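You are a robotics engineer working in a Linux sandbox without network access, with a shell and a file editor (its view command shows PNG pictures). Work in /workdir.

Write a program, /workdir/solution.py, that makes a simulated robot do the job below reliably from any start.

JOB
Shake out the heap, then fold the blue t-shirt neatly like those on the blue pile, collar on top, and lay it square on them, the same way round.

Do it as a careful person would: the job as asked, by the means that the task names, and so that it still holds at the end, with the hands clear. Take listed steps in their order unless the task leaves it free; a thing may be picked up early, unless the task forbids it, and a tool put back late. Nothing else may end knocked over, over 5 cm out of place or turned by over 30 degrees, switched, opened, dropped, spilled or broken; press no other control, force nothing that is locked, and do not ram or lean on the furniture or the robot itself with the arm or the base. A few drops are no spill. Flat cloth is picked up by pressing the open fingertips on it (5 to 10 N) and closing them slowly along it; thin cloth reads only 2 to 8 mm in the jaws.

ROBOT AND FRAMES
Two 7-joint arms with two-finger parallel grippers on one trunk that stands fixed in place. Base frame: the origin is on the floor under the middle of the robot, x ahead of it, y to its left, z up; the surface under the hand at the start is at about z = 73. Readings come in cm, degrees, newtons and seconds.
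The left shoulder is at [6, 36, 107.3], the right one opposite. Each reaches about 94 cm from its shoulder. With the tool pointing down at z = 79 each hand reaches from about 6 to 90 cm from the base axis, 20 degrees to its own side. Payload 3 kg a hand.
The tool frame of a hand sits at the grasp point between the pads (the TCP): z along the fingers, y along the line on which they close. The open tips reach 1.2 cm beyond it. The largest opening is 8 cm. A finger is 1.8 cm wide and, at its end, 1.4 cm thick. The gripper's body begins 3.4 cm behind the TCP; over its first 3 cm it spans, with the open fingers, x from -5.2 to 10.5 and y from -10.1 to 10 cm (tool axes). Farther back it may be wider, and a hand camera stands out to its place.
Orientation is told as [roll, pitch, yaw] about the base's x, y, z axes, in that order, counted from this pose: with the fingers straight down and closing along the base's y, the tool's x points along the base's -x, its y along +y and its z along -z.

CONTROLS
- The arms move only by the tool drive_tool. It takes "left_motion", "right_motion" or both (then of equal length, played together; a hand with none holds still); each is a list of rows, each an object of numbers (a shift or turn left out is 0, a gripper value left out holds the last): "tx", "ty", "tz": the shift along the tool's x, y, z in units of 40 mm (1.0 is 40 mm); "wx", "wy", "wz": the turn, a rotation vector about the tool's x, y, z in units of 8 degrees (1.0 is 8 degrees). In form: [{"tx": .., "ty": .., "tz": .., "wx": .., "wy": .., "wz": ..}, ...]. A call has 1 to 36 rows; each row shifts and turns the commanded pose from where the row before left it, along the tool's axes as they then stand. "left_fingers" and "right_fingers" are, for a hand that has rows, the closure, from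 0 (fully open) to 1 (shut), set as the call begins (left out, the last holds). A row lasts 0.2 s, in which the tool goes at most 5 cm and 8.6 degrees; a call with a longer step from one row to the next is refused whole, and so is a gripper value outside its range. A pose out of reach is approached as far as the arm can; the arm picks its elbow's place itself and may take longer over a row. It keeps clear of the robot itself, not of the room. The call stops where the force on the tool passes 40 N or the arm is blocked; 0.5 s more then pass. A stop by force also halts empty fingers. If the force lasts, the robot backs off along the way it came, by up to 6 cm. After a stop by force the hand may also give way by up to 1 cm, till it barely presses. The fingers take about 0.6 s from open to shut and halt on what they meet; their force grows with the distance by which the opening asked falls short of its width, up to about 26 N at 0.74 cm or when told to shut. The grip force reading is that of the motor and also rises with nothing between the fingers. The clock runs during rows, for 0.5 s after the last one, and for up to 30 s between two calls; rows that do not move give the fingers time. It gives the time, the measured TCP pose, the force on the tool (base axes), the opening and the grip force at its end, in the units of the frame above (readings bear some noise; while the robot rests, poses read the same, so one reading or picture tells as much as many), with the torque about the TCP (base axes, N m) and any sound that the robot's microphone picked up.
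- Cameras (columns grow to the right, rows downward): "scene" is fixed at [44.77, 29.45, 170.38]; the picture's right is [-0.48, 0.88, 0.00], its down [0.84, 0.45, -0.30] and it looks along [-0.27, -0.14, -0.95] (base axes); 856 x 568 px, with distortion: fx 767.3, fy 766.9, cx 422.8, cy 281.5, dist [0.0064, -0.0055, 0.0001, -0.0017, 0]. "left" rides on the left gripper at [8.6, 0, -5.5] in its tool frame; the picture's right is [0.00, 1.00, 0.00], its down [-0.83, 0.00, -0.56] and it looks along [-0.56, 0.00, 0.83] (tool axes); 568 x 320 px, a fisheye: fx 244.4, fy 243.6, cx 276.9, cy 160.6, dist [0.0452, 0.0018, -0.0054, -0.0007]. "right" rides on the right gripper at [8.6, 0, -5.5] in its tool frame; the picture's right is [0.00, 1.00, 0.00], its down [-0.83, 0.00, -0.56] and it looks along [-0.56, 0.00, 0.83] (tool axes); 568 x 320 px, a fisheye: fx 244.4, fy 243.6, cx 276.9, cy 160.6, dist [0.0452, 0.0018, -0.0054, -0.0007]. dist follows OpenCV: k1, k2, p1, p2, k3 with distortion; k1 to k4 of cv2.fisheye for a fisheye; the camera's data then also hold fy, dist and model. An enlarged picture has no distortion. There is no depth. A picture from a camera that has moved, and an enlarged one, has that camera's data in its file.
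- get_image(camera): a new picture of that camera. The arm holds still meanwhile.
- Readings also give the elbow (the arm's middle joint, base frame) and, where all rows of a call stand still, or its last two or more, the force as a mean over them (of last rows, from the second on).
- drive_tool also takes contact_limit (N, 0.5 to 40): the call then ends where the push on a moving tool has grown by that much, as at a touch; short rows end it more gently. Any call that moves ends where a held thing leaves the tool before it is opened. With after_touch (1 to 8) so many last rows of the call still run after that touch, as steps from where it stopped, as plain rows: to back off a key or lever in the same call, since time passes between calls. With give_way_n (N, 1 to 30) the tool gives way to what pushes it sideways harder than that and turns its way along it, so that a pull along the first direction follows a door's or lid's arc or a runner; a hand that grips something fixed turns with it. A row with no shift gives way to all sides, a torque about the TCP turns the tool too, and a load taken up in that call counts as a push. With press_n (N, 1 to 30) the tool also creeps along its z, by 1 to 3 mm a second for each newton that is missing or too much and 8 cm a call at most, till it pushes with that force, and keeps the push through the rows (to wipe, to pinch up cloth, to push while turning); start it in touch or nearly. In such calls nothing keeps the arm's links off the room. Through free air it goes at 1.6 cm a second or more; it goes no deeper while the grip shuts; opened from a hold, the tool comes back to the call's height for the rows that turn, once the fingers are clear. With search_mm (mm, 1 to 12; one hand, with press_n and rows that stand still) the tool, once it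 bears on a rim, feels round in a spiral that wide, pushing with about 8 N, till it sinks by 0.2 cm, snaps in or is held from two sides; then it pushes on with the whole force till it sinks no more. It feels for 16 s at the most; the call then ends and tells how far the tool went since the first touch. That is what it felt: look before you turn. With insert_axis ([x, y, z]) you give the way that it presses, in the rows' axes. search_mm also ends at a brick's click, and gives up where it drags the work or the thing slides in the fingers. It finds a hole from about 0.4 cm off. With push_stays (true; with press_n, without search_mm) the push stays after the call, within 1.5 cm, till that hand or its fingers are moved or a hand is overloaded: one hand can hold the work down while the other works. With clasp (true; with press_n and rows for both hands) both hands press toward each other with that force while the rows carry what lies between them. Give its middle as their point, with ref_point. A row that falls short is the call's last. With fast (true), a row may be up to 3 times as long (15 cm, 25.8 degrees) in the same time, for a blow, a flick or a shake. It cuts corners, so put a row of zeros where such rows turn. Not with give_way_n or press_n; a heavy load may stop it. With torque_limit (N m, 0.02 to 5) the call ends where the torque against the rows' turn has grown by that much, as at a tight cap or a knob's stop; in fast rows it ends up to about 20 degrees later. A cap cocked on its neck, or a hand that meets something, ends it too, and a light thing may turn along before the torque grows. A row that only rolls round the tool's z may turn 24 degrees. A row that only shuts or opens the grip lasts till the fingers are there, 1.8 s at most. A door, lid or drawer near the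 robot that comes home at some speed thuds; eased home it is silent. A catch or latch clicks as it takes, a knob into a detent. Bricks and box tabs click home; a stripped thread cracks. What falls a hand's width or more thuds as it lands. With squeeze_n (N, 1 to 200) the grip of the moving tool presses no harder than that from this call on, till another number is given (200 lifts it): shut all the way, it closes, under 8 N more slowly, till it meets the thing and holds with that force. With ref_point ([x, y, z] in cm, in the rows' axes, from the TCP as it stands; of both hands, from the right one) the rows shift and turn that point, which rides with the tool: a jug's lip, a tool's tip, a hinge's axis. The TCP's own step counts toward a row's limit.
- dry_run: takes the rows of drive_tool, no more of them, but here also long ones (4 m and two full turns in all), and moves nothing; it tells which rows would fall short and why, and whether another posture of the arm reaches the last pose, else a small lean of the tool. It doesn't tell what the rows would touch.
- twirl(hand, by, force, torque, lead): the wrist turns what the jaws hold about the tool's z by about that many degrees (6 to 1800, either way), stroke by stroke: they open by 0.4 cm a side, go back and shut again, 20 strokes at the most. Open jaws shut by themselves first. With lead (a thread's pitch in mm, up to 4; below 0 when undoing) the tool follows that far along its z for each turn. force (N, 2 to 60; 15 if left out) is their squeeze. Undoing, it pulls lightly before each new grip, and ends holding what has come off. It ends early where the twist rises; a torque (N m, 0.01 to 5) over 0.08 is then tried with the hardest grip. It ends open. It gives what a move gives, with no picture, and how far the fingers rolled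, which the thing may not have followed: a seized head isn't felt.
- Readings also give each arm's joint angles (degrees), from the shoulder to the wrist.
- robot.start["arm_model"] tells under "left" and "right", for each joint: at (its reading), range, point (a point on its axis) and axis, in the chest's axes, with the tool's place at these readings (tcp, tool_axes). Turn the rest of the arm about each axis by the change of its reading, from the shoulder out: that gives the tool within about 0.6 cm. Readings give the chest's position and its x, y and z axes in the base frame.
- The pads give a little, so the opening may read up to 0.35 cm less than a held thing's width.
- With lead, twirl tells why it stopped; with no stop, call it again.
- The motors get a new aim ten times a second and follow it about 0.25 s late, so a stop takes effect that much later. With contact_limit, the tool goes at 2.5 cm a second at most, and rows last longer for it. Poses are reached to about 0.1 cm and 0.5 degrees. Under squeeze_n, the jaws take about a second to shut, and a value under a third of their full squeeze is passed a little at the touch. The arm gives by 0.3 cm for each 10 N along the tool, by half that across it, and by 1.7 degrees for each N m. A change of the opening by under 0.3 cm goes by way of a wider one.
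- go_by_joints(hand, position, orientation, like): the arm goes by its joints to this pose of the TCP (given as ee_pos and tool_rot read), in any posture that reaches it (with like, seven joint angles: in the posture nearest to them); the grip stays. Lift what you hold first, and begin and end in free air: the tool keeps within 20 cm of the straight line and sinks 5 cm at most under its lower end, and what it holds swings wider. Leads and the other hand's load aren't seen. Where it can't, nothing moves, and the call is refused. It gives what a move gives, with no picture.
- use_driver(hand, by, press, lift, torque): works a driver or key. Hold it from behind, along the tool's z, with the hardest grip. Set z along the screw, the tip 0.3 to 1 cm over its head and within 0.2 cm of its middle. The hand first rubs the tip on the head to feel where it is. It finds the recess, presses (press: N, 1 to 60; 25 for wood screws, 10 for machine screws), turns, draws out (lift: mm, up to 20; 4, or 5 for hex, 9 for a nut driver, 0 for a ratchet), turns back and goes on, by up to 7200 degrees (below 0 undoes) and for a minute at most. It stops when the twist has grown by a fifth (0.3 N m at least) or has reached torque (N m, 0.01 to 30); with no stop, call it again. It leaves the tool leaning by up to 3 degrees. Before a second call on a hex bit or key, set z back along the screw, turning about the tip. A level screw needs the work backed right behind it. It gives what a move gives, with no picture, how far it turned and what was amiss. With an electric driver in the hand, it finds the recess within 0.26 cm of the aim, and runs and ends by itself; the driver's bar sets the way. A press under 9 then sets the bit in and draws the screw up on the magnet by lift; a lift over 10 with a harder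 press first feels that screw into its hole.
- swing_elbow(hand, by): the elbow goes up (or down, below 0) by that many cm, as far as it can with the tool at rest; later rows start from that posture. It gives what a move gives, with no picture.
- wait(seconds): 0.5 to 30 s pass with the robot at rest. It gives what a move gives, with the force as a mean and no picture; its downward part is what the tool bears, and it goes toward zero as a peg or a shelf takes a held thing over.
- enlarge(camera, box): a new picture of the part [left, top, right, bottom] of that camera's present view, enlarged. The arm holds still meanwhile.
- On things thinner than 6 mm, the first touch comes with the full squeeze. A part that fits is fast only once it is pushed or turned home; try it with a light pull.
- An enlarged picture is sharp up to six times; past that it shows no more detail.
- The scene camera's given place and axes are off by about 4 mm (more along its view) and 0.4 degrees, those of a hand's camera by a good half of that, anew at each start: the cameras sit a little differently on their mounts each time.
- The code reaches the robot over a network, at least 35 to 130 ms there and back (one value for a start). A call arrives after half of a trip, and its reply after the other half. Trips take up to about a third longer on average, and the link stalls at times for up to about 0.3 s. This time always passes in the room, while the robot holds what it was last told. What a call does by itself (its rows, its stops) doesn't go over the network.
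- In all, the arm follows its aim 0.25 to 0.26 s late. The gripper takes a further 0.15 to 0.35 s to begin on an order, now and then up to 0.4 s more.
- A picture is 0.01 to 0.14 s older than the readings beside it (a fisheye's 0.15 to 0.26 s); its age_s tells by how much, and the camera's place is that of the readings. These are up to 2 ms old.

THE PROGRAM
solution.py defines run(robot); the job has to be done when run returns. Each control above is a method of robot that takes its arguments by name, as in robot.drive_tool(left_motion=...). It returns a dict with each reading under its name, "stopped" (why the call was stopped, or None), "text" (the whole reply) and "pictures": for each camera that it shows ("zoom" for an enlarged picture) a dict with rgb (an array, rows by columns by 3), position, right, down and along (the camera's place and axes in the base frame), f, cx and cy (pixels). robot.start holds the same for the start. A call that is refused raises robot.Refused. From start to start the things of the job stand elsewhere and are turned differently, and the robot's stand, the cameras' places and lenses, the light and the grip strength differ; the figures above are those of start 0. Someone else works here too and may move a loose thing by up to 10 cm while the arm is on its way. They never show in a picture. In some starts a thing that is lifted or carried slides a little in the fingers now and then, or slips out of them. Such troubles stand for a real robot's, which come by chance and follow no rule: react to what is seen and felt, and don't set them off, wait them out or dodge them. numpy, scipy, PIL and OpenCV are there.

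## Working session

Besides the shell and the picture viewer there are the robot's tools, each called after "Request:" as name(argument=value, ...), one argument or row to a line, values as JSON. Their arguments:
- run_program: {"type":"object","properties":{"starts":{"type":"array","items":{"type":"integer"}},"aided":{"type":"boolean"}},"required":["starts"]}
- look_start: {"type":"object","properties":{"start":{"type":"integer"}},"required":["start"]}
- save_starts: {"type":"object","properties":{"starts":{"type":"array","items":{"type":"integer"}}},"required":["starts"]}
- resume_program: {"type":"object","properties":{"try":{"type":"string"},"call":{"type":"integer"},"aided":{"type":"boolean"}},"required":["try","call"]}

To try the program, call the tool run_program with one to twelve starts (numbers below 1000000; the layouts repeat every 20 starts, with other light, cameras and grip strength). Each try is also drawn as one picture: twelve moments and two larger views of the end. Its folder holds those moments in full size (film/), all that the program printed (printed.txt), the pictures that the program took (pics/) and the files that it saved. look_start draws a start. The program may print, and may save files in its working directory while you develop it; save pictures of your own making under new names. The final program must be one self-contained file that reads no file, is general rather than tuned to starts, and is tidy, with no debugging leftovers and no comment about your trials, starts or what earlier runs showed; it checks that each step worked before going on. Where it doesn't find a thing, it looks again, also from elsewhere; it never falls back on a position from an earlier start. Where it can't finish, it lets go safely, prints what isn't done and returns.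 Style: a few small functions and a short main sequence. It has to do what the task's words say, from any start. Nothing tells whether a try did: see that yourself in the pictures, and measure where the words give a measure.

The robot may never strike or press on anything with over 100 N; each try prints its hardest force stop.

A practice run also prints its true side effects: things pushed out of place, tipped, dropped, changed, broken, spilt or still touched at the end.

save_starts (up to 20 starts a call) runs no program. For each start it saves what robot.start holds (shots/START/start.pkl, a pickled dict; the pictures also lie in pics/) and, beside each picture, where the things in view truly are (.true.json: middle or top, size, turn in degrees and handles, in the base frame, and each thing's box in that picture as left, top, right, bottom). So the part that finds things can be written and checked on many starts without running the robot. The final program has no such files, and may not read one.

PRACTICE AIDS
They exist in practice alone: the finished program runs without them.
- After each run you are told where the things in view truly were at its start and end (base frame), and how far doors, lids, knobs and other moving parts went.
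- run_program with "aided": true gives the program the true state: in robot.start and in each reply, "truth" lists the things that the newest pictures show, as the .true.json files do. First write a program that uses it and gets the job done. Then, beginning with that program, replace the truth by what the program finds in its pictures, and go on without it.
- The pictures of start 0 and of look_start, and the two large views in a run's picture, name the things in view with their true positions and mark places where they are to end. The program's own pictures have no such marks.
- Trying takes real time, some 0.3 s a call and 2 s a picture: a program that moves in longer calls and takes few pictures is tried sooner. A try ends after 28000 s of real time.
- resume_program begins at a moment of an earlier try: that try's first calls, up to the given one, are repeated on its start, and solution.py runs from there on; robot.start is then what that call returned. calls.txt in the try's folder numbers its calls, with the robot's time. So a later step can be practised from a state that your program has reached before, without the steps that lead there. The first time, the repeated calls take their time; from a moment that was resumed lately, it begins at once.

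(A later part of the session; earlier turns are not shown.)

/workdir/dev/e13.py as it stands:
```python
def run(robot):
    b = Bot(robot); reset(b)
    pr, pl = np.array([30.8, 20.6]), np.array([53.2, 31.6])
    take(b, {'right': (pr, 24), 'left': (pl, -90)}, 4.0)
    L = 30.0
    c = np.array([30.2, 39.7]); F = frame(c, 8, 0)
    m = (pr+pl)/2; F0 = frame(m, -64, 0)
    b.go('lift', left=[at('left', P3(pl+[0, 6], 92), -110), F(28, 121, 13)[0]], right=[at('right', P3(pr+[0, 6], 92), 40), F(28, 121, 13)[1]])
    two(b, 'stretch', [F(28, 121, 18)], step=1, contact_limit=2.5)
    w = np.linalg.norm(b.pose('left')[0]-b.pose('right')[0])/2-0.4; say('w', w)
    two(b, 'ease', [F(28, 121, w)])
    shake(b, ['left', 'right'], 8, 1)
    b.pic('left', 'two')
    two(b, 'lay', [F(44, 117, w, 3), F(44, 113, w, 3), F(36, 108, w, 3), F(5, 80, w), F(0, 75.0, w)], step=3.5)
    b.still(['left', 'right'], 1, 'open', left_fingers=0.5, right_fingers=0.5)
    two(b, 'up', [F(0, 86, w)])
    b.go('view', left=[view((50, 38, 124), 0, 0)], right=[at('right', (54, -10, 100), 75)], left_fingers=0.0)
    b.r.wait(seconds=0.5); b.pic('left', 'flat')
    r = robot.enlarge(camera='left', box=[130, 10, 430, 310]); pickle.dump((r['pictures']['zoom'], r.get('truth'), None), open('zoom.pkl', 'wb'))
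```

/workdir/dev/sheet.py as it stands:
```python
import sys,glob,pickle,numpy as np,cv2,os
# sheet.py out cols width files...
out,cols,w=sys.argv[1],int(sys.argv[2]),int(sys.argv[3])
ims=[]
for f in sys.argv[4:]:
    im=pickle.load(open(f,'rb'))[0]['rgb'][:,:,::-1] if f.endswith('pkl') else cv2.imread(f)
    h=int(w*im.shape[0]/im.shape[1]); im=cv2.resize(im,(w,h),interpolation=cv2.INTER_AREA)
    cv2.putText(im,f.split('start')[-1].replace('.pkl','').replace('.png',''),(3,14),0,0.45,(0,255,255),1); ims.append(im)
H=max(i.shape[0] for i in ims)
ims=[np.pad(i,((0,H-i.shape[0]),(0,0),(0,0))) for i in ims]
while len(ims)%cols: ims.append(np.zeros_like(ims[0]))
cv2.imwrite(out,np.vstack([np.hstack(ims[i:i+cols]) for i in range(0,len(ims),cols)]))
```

Request:
run_program(
  starts=[20,21,22,23,24,25,26,27,28,29,30,31],
  aided=true,
)

```text
start 20: the program ran to its end; ended at 7 s after 4 calls; force stops 0; side effects: none; picture: runs/025_start20/film.png
truly, at the start (base frame, cm): blue t-shirt middle [35.0, 26.0, 76.5], its own corners (two of the hem, then the upper outer ends) [[34.3, 21.8, 73.1], [32.3, 26.9, 73.2], [34.3, 37.0, 73.2], [40.7, 22.2, 73.1]], the middle of its top edge [34.8, 28.0, 79.5], 18% lying open; folded blue t-shirt middle [45.0, -0.4, 76.1], turned -70.0 degrees; folded blue t-shirt middle [45.8, 0.6, 74.0], turned -73.0 degrees; brass hasp pin middle [48.1, 67.0, 73.9], turned -90.0 degrees
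truly, at the end (base frame, cm): blue t-shirt middle [35.0, 26.0, 76.5], its own corners (two of the hem, then the upper outer ends) [[34.3, 21.8, 73.1], [32.3, 26.9, 73.2], [34.3, 37.0, 73.2], [40.7, 22.2, 73.1]], the middle of its top edge [34.8, 28.0, 79.5], 18% lying open; folded blue t-shirt middle [45.0, -0.4, 76.1], turned -70.0 degrees; folded blue t-shirt middle [45.8, 0.6, 74.0], turned -73.0 degrees

start 21: the program ran to its end; ended at 7 s after 4 calls; force stops 0; side effects: none; picture: runs/025_start21/film.png
truly, at the start (base frame, cm): blue t-shirt middle [35.0, 28.1, 76.5], its own corners (two of the hem, then the upper outer ends) [[35.7, 32.2, 73.1], [37.6, 27.1, 73.2], [35.7, 17.0, 73.2], [29.2, 31.8, 73.1]], the middle of its top edge [35.2, 26.0, 79.5], 18% lying open; folded blue t-shirt middle [47.2, 5.3, 76.1], turned -93.0 degrees; folded blue t-shirt middle [48.2, 5.3, 74.0], turned -96.0 degrees; brass hasp pin middle [48.1, 67.0, 73.9], turned -90.0 degrees; blue star banner middle [82.9, 24.9, 75.1], its own corners [[81.7, 33.5, 73.1], [74.0, 24.7, 73.9], [91.1, 19.5, 73.1], [81.6, 32.8, 74.2]], 25% lying open
truly, at the end (base frame, cm): blue t-shirt middle [35.0, 28.1, 76.5], its own corners (two of the hem, then the upper outer ends) [[35.7, 32.2, 73.1], [37.6, 27.1, 73.2], [35.7, 17.0, 73.2], [29.2, 31.8, 73.1]], the middle of its top edge [35.2, 26.0, 79.5], 18% lying open; folded blue t-shirt middle [47.2, 5.3, 76.1], turned -93.0 degrees; folded blue t-shirt middle [48.2, 5.3, 74.0], turned -96.0 degrees

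start 22: the program ran to its end; ended at 7 s after 4 calls; force stops 0; side effects: none; picture: runs/025_start22/film.png
truly, at the start (base frame, cm): blue t-shirt middle [35.0, 28.0, 76.5], its own corners (two of the hem, then the upper outer ends) [[35.7, 32.2, 73.1], [37.7, 27.1, 73.2], [35.7, 17.0, 73.2], [29.3, 31.8, 73.1]], the middle of its top edge [35.2, 26.0, 79.5], 18% lying open; folded blue t-shirt middle [48.4, 3.7, 76.1], turned -99.0 degrees; folded blue t-shirt middle [49.4, 3.4, 74.0], turned -102.0 degrees; brass hasp pin middle [48.1, 67.0, 73.9], turned -90.0 degrees
truly, at the end (base frame, cm): blue t-shirt middle [35.0, 28.0, 76.5], its own corners (two of the hem, then the upper outer ends) [[35.7, 32.2, 73.1], [37.7, 27.1, 73.2], [35.7, 17.0, 73.2], [29.3, 31.8, 73.1]], the middle of its top edge [35.2, 26.0, 79.5], 18% lying open; folded blue t-shirt middle [48.4, 3.7, 76.1], turned -99.0 degrees; folded blue t-shirt middle [49.4, 3.4, 74.0], turned -102.0 degrees

start 23: the program ran to its end; ended at 7 s after 4 calls; force stops 0; side effects: none; picture: runs/025_start23/film.png
truly, at the start (base frame, cm): blue t-shirt middle [35.0, 26.0, 76.5], its own corners (two of the hem, then the upper outer ends) [[34.3, 21.8, 73.1], [32.3, 26.9, 73.2], [34.3, 37.0, 73.2], [40.7, 22.2, 73.1]], the middle of its top edge [34.8, 28.0, 79.5], 18% lying open; folded blue t-shirt middle [46.9, -1.6, 76.1], turned -88.0 degrees; folded blue t-shirt middle [47.9, -1.2, 74.0], turned -91.0 degrees; brass hasp pin middle [48.1, 67.0, 73.9], turned -90.0 degrees; cedar flag case middle [46.0, 81.8, 75.5], turned -90.0 degrees
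truly, at the end (base frame, cm): blue t-shirt middle [35.0, 26.0, 76.5], its own corners (two of the hem, then the upper outer ends) [[34.3, 21.8, 73.1], [32.3, 26.9, 73.2], [34.3, 37.0, 73.2], [40.7, 22.2, 73.1]], the middle of its top edge [34.8, 28.0, 79.5], 18% lying open; folded blue t-shirt middle [46.9, -1.6, 76.1], turned -88.0 degrees; folded blue t-shirt middle [47.9, -1.2, 74.0], turned -91.0 degrees

start 24: the program ran to its end; ended at 7 s after 4 calls; force stops 0; side effects: none; picture: runs/025_start24/film.png
truly, at the start (base frame, cm): blue t-shirt middle [35.0, 26.0, 76.5], its own corners (two of the hem, then the upper outer ends) [[34.3, 21.8, 73.1], [32.3, 26.9, 73.2], [34.3, 37.0, 73.2], [40.7, 22.2, 73.1]], the middle of its top edge [34.8, 28.0, 79.5], 18% lying open; folded blue t-shirt middle [54.0, -2.8, 76.1], turned -88.0 degrees; folded blue t-shirt middle [55.0, -2.3, 74.0], turned -91.0 degrees; brass hasp pin middle [48.1, 67.0, 73.9], turned -90.0 degrees
truly, at the end (base frame, cm): blue t-shirt middle [35.0, 26.0, 76.5], its own corners (two of the hem, then the upper outer ends) [[34.3, 21.8, 73.1], [32.3, 26.9, 73.2], [34.3, 37.0, 73.2], [40.7, 22.2, 73.1]], the middle of its top edge [34.8, 28.0, 79.5], 18% lying open; folded blue t-shirt middle [54.0, -2.8, 76.1], turned -88.0 degrees; folded blue t-shirt middle [55.0, -2.3, 74.0], turned -91.0 degrees

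start 25: the program ran to its end; ended at 7 s after 4 calls; force stops 0; side effects: none; picture: runs/025_start25/film.png
truly, at the start (base frame, cm): blue t-shirt middle [34.6, 25.3, 76.3], its own corners (two of the hem, then the upper outer ends) [[42.6, 26.2, 73.1], [35.5, 25.1, 73.1], [29.8, 35.2, 73.1], [40.2, 18.1, 73.1]], the middle of its top edge [26.1, 27.7, 73.5], 20% lying open; folded blue t-shirt middle [43.6, -0.3, 76.1], turned -70.0 degrees; folded blue t-shirt middle [44.5, 0.6, 74.0], turned -73.0 degrees; brass hasp pin middle [48.1, 67.0, 73.9], turned -90.0 degrees; cedar flag case middle [46.0, 81.8, 75.5], turned -90.0 degrees
truly, at the end (base frame, cm): blue t-shirt middle [34.6, 25.3, 76.3], its own corners (two of the hem, then the upper outer ends) [[42.6, 26.2, 73.1], [35.5, 25.1, 73.1], [29.8, 35.2, 73.1], [40.2, 18.1, 73.1]], the middle of its top edge [26.1, 27.7, 73.5], 20% lying open; folded blue t-shirt middle [43.6, -0.3, 76.1], turned -70.0 degrees; folded blue t-shirt middle [44.5, 0.6, 74.0], turned -73.0 degrees

start 26: the program ran to its end; ended at 7 s after 4 calls; force stops 0; side effects: none; picture: runs/025_start26/film.png
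truly, at the start (base frame, cm): blue t-shirt middle [35.0, 26.0, 76.5], its own corners (two of the hem, then the upper outer ends) [[34.3, 21.8, 73.1], [32.3, 26.9, 73.2], [34.3, 37.0, 73.2], [40.7, 22.2, 73.1]], the middle of its top edge [34.7, 28.0, 79.5], 18% lying open; folded blue t-shirt middle [52.0, -1.6, 76.1], turned -64.0 degrees; folded blue t-shirt middle [52.7, -1.0, 74.0], turned -67.0 degrees; brass hasp pin middle [48.1, 67.0, 73.9], turned -90.0 degrees
truly, at the end (base frame, cm): blue t-shirt middle [35.0, 26.0, 76.5], its own corners (two of the hem, then the upper outer ends) [[34.3, 21.8, 73.1], [32.3, 26.9, 73.2], [34.3, 37.0, 73.2], [40.7, 22.2, 73.1]], the middle of its top edge [34.7, 28.0, 79.5], 18% lying open; folded blue t-shirt middle [52.0, -1.6, 76.1], turned -64.0 degrees; folded blue t-shirt middle [52.7, -1.0, 74.0], turned -67.0 degrees

start 27: the program ran to its end; ended at 7 s after 4 calls; force stops 0; side effects: none; picture: runs/025_start27/film.png
truly, at the start (base frame, cm): blue t-shirt middle [34.6, 25.4, 76.3], its own corners (two of the hem, then the upper outer ends) [[42.6, 26.2, 73.1], [35.4, 25.1, 73.1], [29.8, 35.2, 73.1], [40.2, 18.1, 73.1]], the middle of its top edge [26.1, 27.7, 73.5], 20% lying open; folded blue t-shirt middle [41.2, 0.3, 76.1], turned -102.0 degrees; folded blue t-shirt middle [42.2, 0.1, 74.0], turned -104.0 degrees; brass hasp pin middle [48.1, 67.0, 73.9], turned -90.0 degrees; cedar flag case middle [46.0, 81.8, 75.5], turned -90.0 degrees
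truly, at the end (base frame, cm): blue t-shirt middle [34.6, 25.4, 76.3], its own corners (two of the hem, then the upper outer ends) [[42.6, 26.2, 73.1], [35.4, 25.1, 73.1], [29.8, 35.2, 73.1], [40.2, 18.1, 73.1]], the middle of its top edge [26.1, 27.7, 73.5], 20% lying open; folded blue t-shirt middle [41.2, 0.3, 76.1], turned -102.0 degrees; folded blue t-shirt middle [42.2, 0.1, 74.0], turned -104.0 degrees

start 28: the program ran to its end; ended at 7 s after 4 calls; force stops 0; side effects: none; picture: runs/025_start28/film.png
truly, at the start (base frame, cm): blue t-shirt middle [35.0, 28.0, 76.5], its own corners (two of the hem, then the upper outer ends) [[35.7, 32.2, 73.1], [37.7, 27.1, 73.2], [35.7, 17.0, 73.2], [29.3, 31.8, 73.1]], the middle of its top edge [35.2, 26.0, 79.5], 18% lying open; brass hasp pin middle [48.1, 67.0, 73.9], turned -90.0 degrees; folded blue t-shirt middle [42.3, 2.3, 76.1], turned -75.0 degrees; folded blue t-shirt middle [43.3, 3.5, 74.0], turned -77.0 degrees; cedar flag case middle [46.0, 81.8, 75.5], turned -90.0 degrees
truly, at the end (base frame, cm): blue t-shirt middle [35.0, 28.0, 76.5], its own corners (two of the hem, then the upper outer ends) [[35.7, 32.2, 73.1], [37.7, 27.1, 73.2], [35.7, 17.0, 73.2], [29.3, 31.8, 73.1]], the middle of its top edge [35.2, 26.0, 79.5], 18% lying open; folded blue t-shirt middle [42.3, 2.3, 76.1], turned -75.0 degrees; folded blue t-shirt middle [43.3, 3.5, 74.0], turned -77.0 degrees

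start 29: the program ran to its end; ended at 7 s after 4 calls; force stops 0; side effects: none; picture: runs/025_start29/film.png
truly, at the start (base frame, cm): blue t-shirt middle [35.0, 28.1, 76.5], its own corners (two of the hem, then the upper outer ends) [[35.7, 32.2, 73.1], [37.6, 27.1, 73.2], [35.7, 17.0, 73.2], [29.2, 31.9, 73.1]], the middle of its top edge [35.2, 26.0, 79.5], 18% lying open; folded blue t-shirt middle [45.6, 2.1, 76.1], turned -71.0 degrees; folded blue t-shirt middle [46.5, 3.1, 74.0], turned -74.0 degrees; brass hasp pin middle [48.1, 67.0, 73.9], turned -90.0 degrees
truly, at the end (base frame, cm): blue t-shirt middle [35.0, 28.1, 76.5], its own corners (two of the hem, then the upper outer ends) [[35.7, 32.2, 73.1], [37.6, 27.1, 73.2], [35.7, 17.0, 73.2], [29.2, 31.9, 73.1]], the middle of its top edge [35.2, 26.0, 79.5], 18% lying open; folded blue t-shirt middle [45.6, 2.1, 76.1], turned -71.0 degrees; folded blue t-shirt middle [46.5, 3.1, 74.0], turned -74.0 degrees

start 30: the program ran to its end; ended at 7 s after 4 calls; force stops 0; side effects: none; picture: runs/025_start30/film.png
truly, at the start (base frame, cm): blue t-shirt middle [34.6, 25.4, 76.3], its own corners (two of the hem, then the upper outer ends) [[42.6, 26.2, 73.1], [35.4, 25.1, 73.1], [29.8, 35.2, 73.1], [40.2, 18.1, 73.1]], the middle of its top edge [26.1, 27.7, 73.5], 20% lying open; folded blue t-shirt middle [45.8, 2.1, 76.1], turned -85.0 degrees; folded blue t-shirt middle [47.0, 2.8, 74.0], turned -88.0 degrees; brass hasp pin middle [48.1, 67.0, 73.9], turned -90.0 degrees
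truly, at the end (base frame, cm): blue t-shirt middle [34.6, 25.4, 76.3], its own corners (two of the hem, then the upper outer ends) [[42.6, 26.2, 73.1], [35.4, 25.1, 73.1], [29.8, 35.2, 73.1], [40.2, 18.1, 73.1]], the middle of its top edge [26.1, 27.7, 73.5], 20% lying open; folded blue t-shirt middle [45.8, 2.1, 76.1], turned -85.0 degrees; folded blue t-shirt middle [47.0, 2.8, 74.0], turned -88.0 degrees

start 31: the program ran to its end; ended at 7 s after 4 calls; force stops 0; side effects: none; picture: runs/025_start31/film.png
truly, at the start (base frame, cm): blue t-shirt middle [34.6, 25.3, 76.3], its own corners (two of the hem, then the upper outer ends) [[42.6, 26.2, 73.1], [35.5, 25.1, 73.1], [29.8, 35.2, 73.1], [40.2, 18.1, 73.1]], the middle of its top edge [26.1, 27.7, 73.5], 20% lying open; folded blue t-shirt middle [46.5, -3.7, 76.1], turned -97.0 degrees; folded blue t-shirt middle [47.5, -4.0, 74.0], turned -99.0 degrees; brass hasp pin middle [48.1, 67.0, 73.9], turned -90.0 degrees
truly, at the end (base frame, cm): blue t-shirt middle [34.6, 25.3, 76.3], its own corners (two of the hem, then the upper outer ends) [[42.6, 26.2, 73.1], [35.5, 25.1, 73.1], [29.8, 35.2, 73.1], [40.2, 18.1, 73.1]], the middle of its top edge [26.1, 27.7, 73.5], 20% lying open; folded blue t-shirt middle [46.5, -3.7, 76.1], turned -97.0 degrees; folded blue t-shirt middle [47.5, -4.0, 74.0], turned -99.0 degrees
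```

```bash
cd /workdir && cat runs/025_start20/log.txt | cut -c1-200; rm -f dev/t.png; python dev/sheet.py dev/t.png 3 568 runs/025*/p01_left.pkl; python - <<'E'
import pickle
c,t,l=pickle.load(open('runs/025_start20/p01_left.pkl','rb'))
print({k:(v if k!='rgb' else v.shape) for k,v in c.items()})
for x in t: print(x)
E
```

```text
#1 [] 2r 3.1s |r [52.0,-18.0,100.0] [0,0,75] F[0.1,0.6,0.4] w8.0
[30.3, -4.0, -8.9, 134.5, -0.8, 49.6, -53.0]
#2 [] 4r 5.9s |l [53.4,32.0,124.6] [0,24,0] F[-0.2,1.0,-0.1] w7.99
[-0.2, 2.8, 4.3, 86.7, 1.7, 114.7, 4.8]
#4 [] PIC 1 [[34.3, 21.8, 73.1], [32.3, 26.9, 73.2], [34.3, 37.0, 73.2], [40.7, 22.2, 73.1]] [34.8, 28.0, 79.5] 0.18 84.1
{'position': array([ 47.91,  31.93, 133.07]), 'right': array([-0.0035,  1.    ,  0.0019]), 'down': array([0.9853, 0.0031, 0.1709]), 'along': array([ 0.1709,  0.0024, -0.9853]), 'f': 320.1, 'cx': 312.0, 'cy': 344.3, 'age_s': 0.191, 'rgb': (568, 568, 3)}
{'name': 'blue t-shirt', 'centre': [35.0, 26.0, 76.5], 'corners': [[24.6, 29.1, 73.2], [35.0, 17.0, 73.7], [45.4, 26.4, 73.7], [34.7, 37.1, 74.3]], 'top_z': 84.1, 'own_corners': [[34.3, 21.8, 73.1], [32.3, 26.9, 73.2], [34.3, 37.0, 73.2], [40.7, 22.2, 73.1]], 'lies_open': 0.18, 'neck': [34.8, 28.0, 79.5]}
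{'name': 'folded blue t-shirt', 'centre': [45.0, -0.4, 76.1], 'size': [18.9, 22.9, 2.1], 'yaw': -70.0, 'tilt': 0, 'foot_top_z': [75.1, 77.2]}
{'name': 'folded blue t-shirt', 'centre': [45.8, 0.6, 74.0], 'size': [18.9, 22.9, 2.1], 'yaw': -73.0, 'tilt': 0, 'foot_top_z': [72.8, 75.2]}
```

View /workdir/dev/t.png

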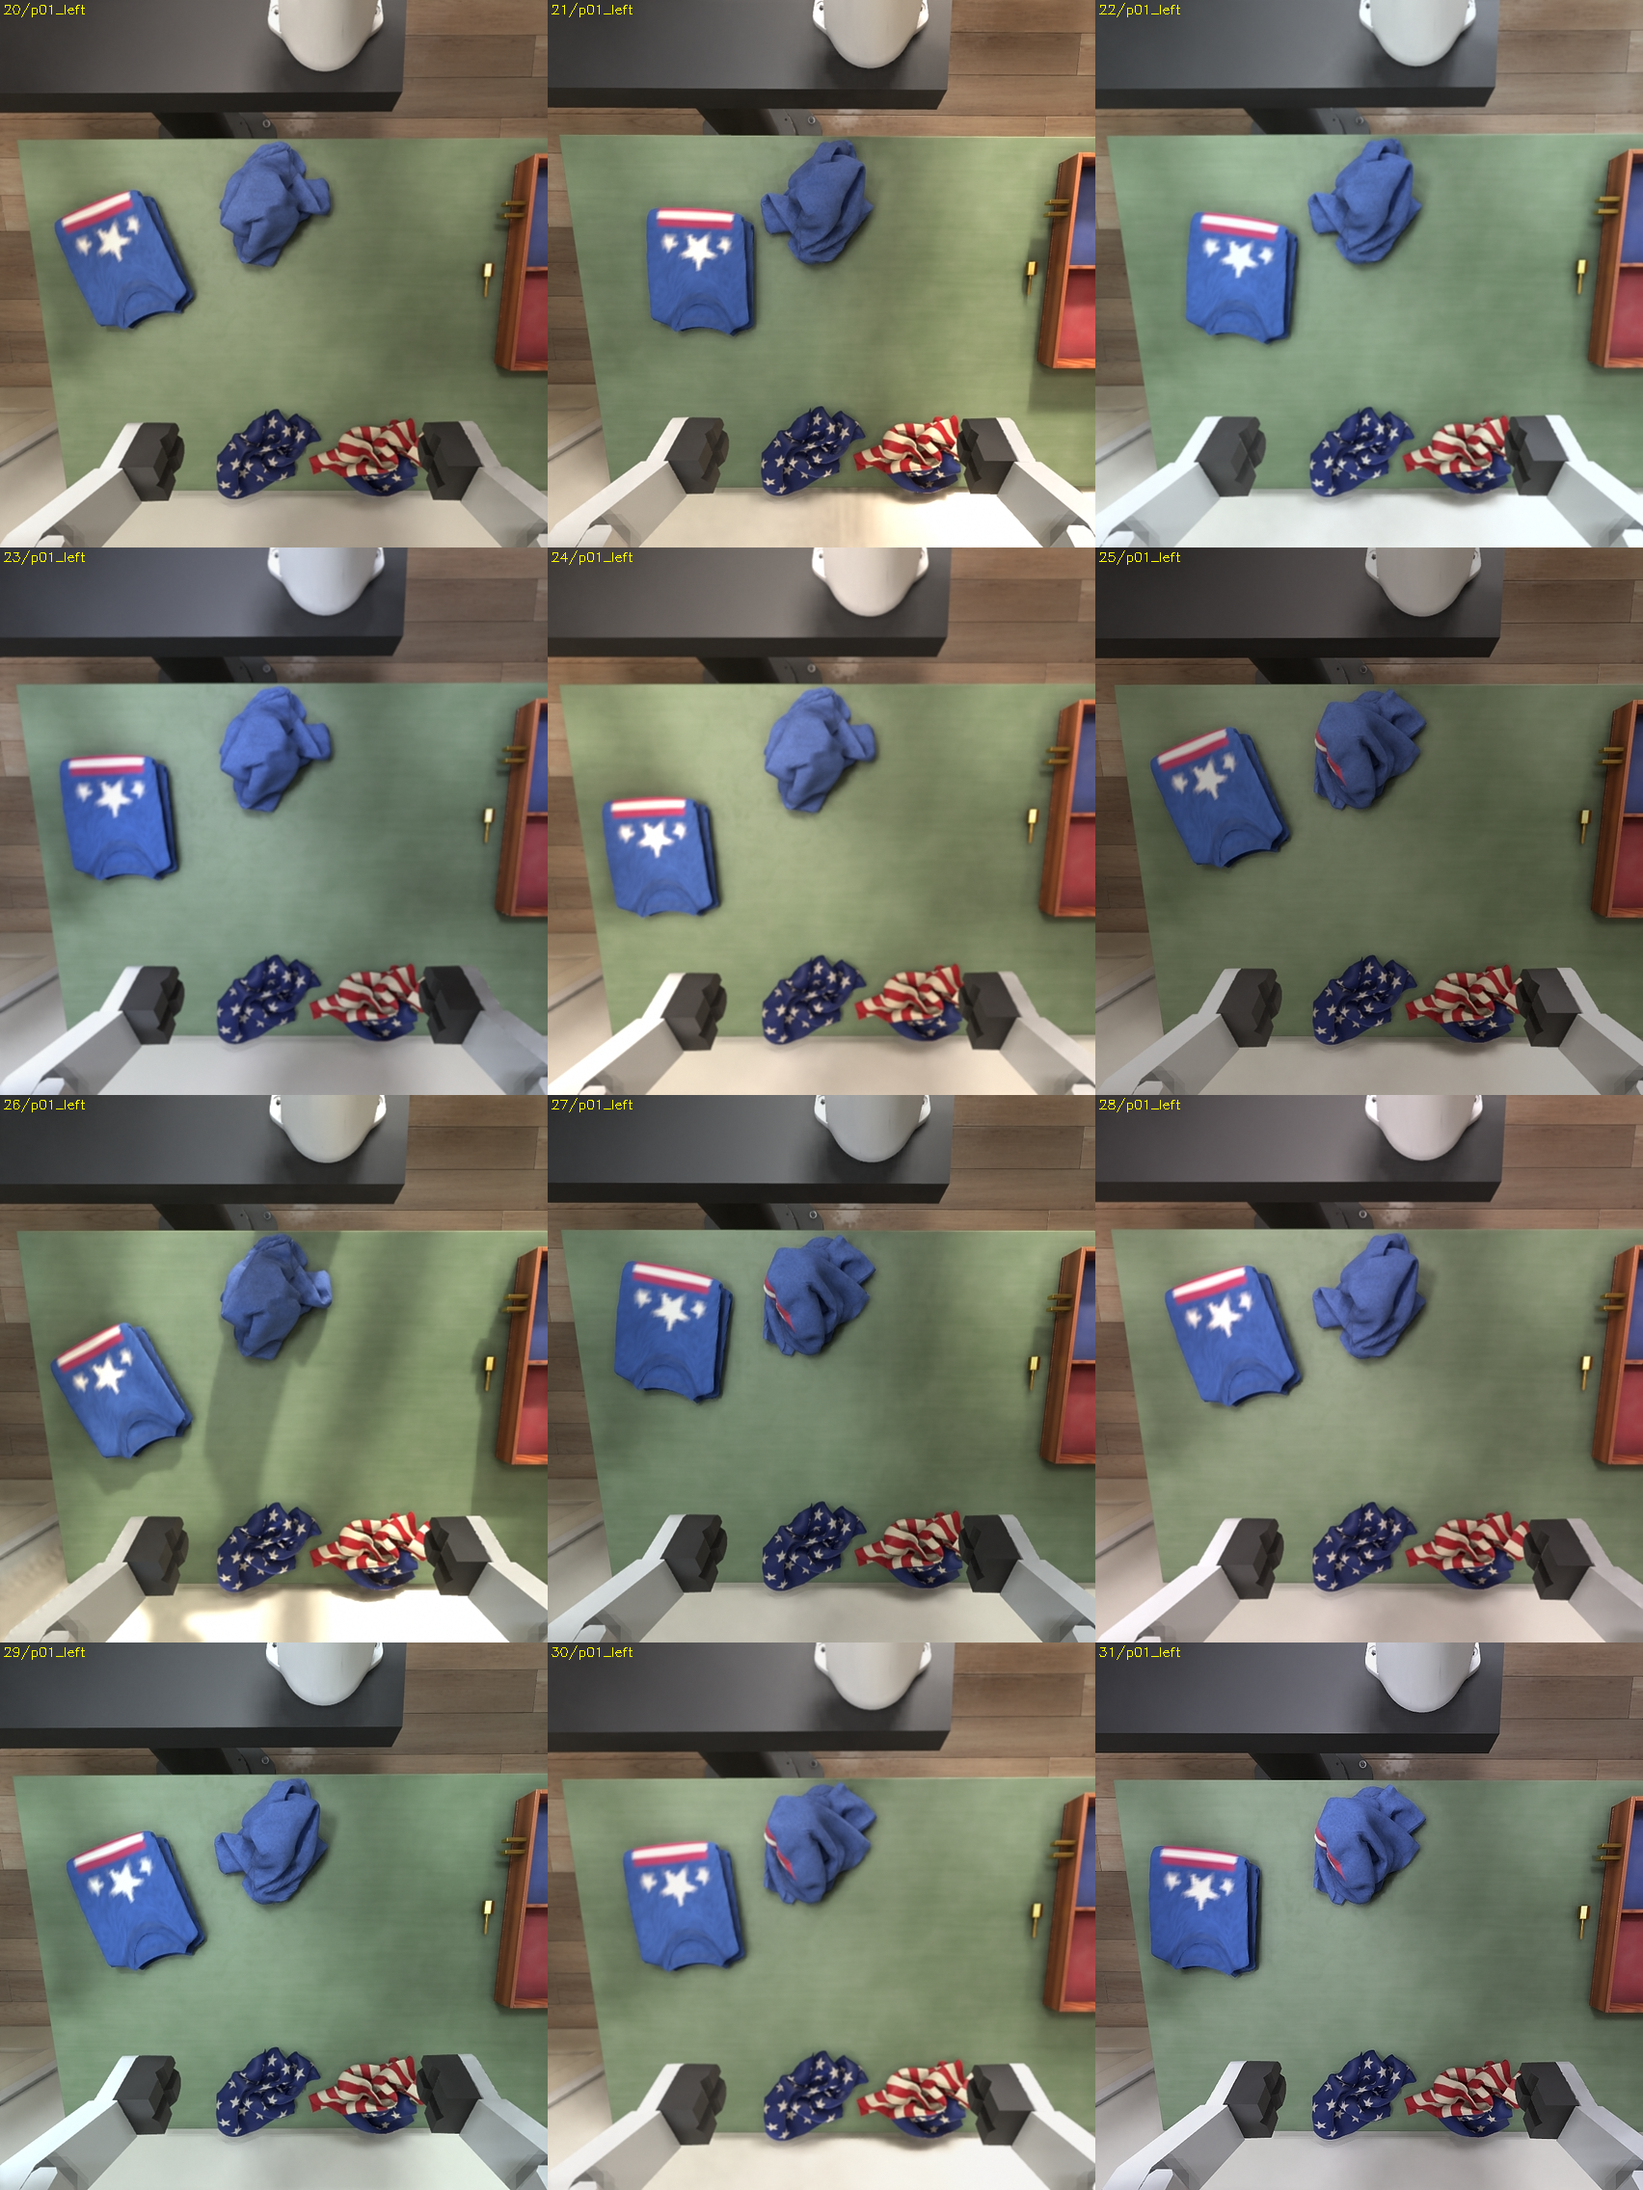

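```bash
cd /workdir && cat > dev/cal.py <<'E'
import pickle,glob,numpy as np,cv2
CELL=.2
GRID=np.stack(np.meshgrid(np.arange(16,80,CELL),np.arange(-24,72,CELL),indexing='ij'),-1)
def top(cam,z):
    d=(np.dstack([GRID,np.full(GRID.shape[:2],z)])-cam['position'])@np.array([cam['right'],cam['down'],cam['along']]).T
    uv=(cam['f']*d[...,:2]/d[...,2:]+[cam['cx'],cam['cy']]).astype(np.float32)
    return cv2.remap(cam['rgb'],uv[...,0],uv[...,1],cv2.INTER_LINEAR)
ims=[]
for f in sorted(glob.glob('runs/025*/p01_left.pkl')):
    c,t,l=pickle.load(open(f,'rb')); p=max([x for x in t if x['name'].startswith('folded')],key=lambda x:x['centre'][2])
    im=top(c,77.2); L=np.log(im+6.); tb=np.median(L[(GRID[...,0]>24)&(GRID[...,0]<70)&(GRID[...,1]>40)&(GRID[...,1]<60)],0); L-=tb
    a=np.radians(p['yaw']+90); A=np.array([np.cos(a),np.sin(a)]); U=np.array([A[1],-A[0]])
    def at(q): i,j=np.round((q-GRID[0,0])/CELL).astype(int); v=np.median(L[i-1:i+2,j-1:j+2].reshape(-1,3),0); return np.round([v[1],v[0]-v[1],v[2]-v[1]],2)
    C=np.array(p['centre'][:2]); print(f[9:16],np.round(np.exp(tb)),'blue',at(C+3*A),'heap',at(np.array([36,26])),'star',at(C-4.3*A),'red',at(C-8.7*A))
    P=C+np.arange(14,-14,-.1)[:,None,None]*A+np.arange(-12,12,.1)[None,:,None]*U
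    ij=((P-GRID[0,0])/CELL).astype(np.float32); o=cv2.remap(im,ij[...,1],ij[...,0],cv2.INTER_LINEAR)
    cv2.rectangle(o,(120-94,140-114),(120+94,140+114),(255,255,0),1); cv2.drawMarker(o,(120,140),(255,255,0)); ims.append(o)
cv2.imwrite('dev/t.png',np.vstack([np.hstack(ims[:6]),np.hstack(ims[6:])])[:,:,::-1])
E
rm -f dev/t.png; python dev/cal.py
```

```text
start20 [110. 119.  91.] blue [-0.11 -0.22  0.74] heap [-0.08 -0.1   0.66] star [0.72 0.11 0.19] red [0.59 0.22 0.21]
start21 [149. 157. 115.] blue [-0.44 -0.26  0.8 ] heap [-0.45 -0.18  0.74] star [0.51 0.05 0.31] red [-0.73  1.03  0.68]
start22 [127. 149. 121.] blue [-0.25 -0.22  0.71] heap [-0.22 -0.11  0.65] star [0.56 0.13 0.21] red [-0.5   1.03  0.61]
start23 [105. 122. 105.] blue [-0.09 -0.22  0.73] heap [-0.15 -0.11  0.67] star [0.73 0.15 0.15] red [-0.49  1.02  0.59]
start24 [127. 136. 102.] blue [-0.15 -0.22  0.76] heap [-0.21 -0.09  0.67] star [0.65 0.07 0.29] red [-0.11  0.72  0.43]
start25 [91. 99. 75.] blue [-0.24 -0.21  0.78] heap [-0.38 -0.09  0.7 ] star [0.61 0.09 0.24] red [0.36 0.32 0.28]
start26 [132. 148. 110.] blue [-0.24 -0.22  0.77] heap [-0.48 -0.09  0.69] star [0.57 0.11 0.28] red [-0.46  0.78  0.46]
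start27 [104. 115.  89.] blue [-0.23 -0.25  0.79] heap [-0.44 -0.13  0.71] star [0.75 0.09 0.24] red [-0.38  0.95  0.61]
start28 [114. 122.  98.] blue [-0.11 -0.22  0.74] heap [-0.02 -0.12  0.67] star [0.76 0.07 0.22] red [-0.24  0.88  0.52]
start29 [109. 130. 105.] blue [-0.12 -0.2   0.75] heap [-0.09 -0.1   0.68] star [0.7  0.16 0.21] red [-0.54  1.08  0.64]
start30 [133. 147. 114.] blue [-0.25 -0.22  0.74] heap [-0.46 -0.1   0.67] star [0.53 0.1  0.25] red [-0.6   1.04  0.64]
start31 [105. 119. 101.] blue [-0.17 -0.22  0.75] heap [-0.3  -0.1   0.67] star [0.7  0.14 0.16] red [-0.44  0.96  0.55]
```

View /workdir/dev/t.png

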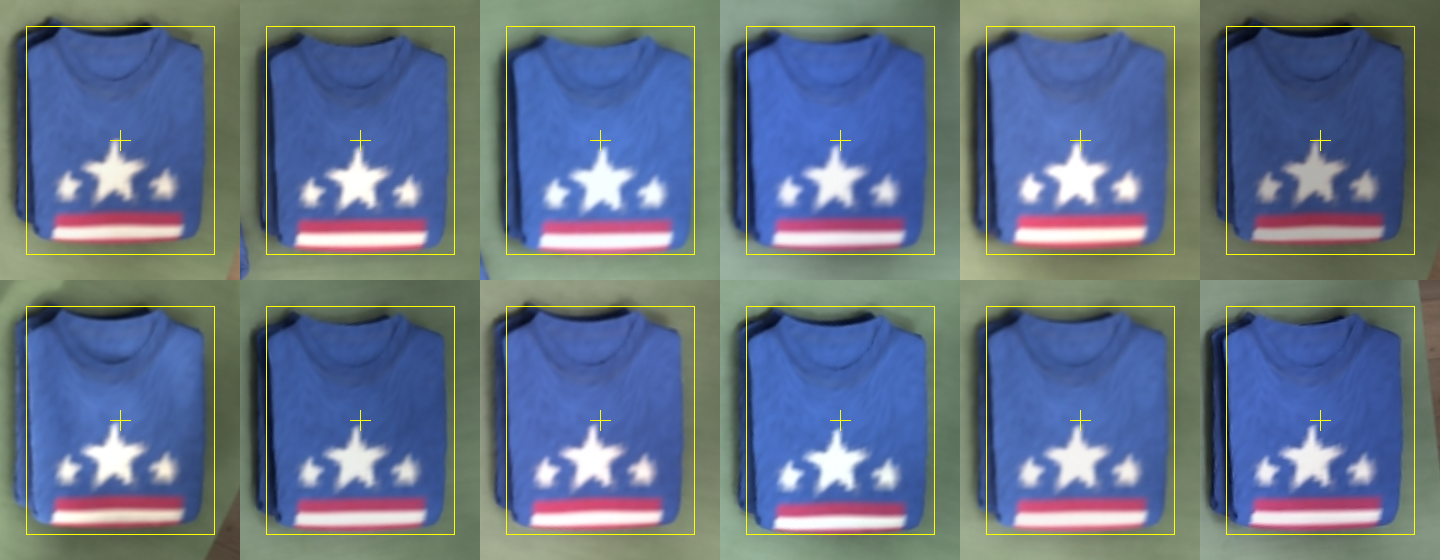

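```bash
cd /workdir && grep -n -A14 "def shake" dev/lib1.py dev/lib0.py | head -50; grep -n -B1 -A6 "stretch" dev/e13.py | head -40; python - <<'E'
import json,glob
seen={}
for f in sorted(glob.glob('shots/*/pics/*.true.json')):
    d=json.load(open(f)); d=d if isinstance(d,list) else d.get('things',d)
    for t in d:
        if 'blue t-shirt' not in t['name']: seen.setdefault(t['name'],set()).add(str({k:v for k,v in t.items() if k in('centre','size','yaw','top_z','foot_top_z')}))
for k,v in seen.items(): print(k,len(v),list(v)[:2])
E
```

```text
dev/lib1.py:51:def shake(b, hands, amp=14, n=2):
dev/lib1.py-52-    paths = {}
dev/lib1.py-53-    for h in hands:
dev/lib1.py-54-        p, R = b.pose(h)
dev/lib1.py-55-        paths[h] = [(p+np.array([0, 0, dz]), R) for dz in [-amp, -amp, 0, 0]*n]
dev/lib1.py-56-    b.play(paths, 'shake', fast=True)
dev/lib1.py-57-def pinch(b, hands):
dev/lib1.py-58-    b.still(hands, 3, 'press', press_n=7)
dev/lib1.py-59-    b.still(hands, 4, 'close', press_n=7, **{h+'_fingers': 1.0 for h in hands})
dev/lib1.py-60-
dev/lib1.py-61-def tip_of(pts, a, inset=2.0):
dev/lib1.py-62-    s = pts @ a; tip = pts[s < s.min()+0.5].mean(0)
dev/lib1.py-63-    tip = pts[np.argmin(np.linalg.norm(pts-tip, axis=1))]
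dev/lib1.py-64-    near = pts[np.linalg.norm(pts-tip, axis=1) < 6]; d = near.mean(0)-tip; d /= np.linalg.norm(d)
dev/lib1.py-65-    return tip+inset*d, ang(d)
8-    b.go('lift', left=[at('left', P3(pl+[0, 6], 92), -110), F(28, 121, 13)[0]], right=[at('right', P3(pr+[0, 6], 92), 40), F(28, 121, 13)[1]])
9:    two(b, 'stretch', [F(28, 121, 18)], step=1, contact_limit=2.5)
10-    w = np.linalg.norm(b.pose('left')[0]-b.pose('right')[0])/2-0.4; say('w', w)
11-    two(b, 'ease', [F(28, 121, w)])
12-    shake(b, ['left', 'right'], 8, 1)
13-    b.pic('left', 'two')
14-    two(b, 'lay', [F(44, 117, w, 3), F(44, 113, w, 3), F(36, 108, w, 3), F(5, 80, w), F(0, 75.0, w)], step=3.5)
15-    b.still(['left', 'right'], 1, 'open', left_fingers=0.5, right_fingers=0.5)
brass hasp pin 1 ["{'centre': [48.1, 67.0, 73.9], 'size': [2.0, 1.7, 6.2], 'yaw': -90.0, 'foot_top_z': [73.0, 74.7]}"]
cedar flag case 1 ["{'centre': [46.0, 81.8, 75.5], 'size': [29.4, 37.0, 5.0], 'yaw': -90.0, 'foot_top_z': [73.0, 78.0]}"]
blue star banner 1 ["{'centre': [82.9, 24.8, 75.1], 'top_z': 79.4}"]
cedar case lid 1 ["{'centre': [45.9, 99.4, 91.3]}"]
```

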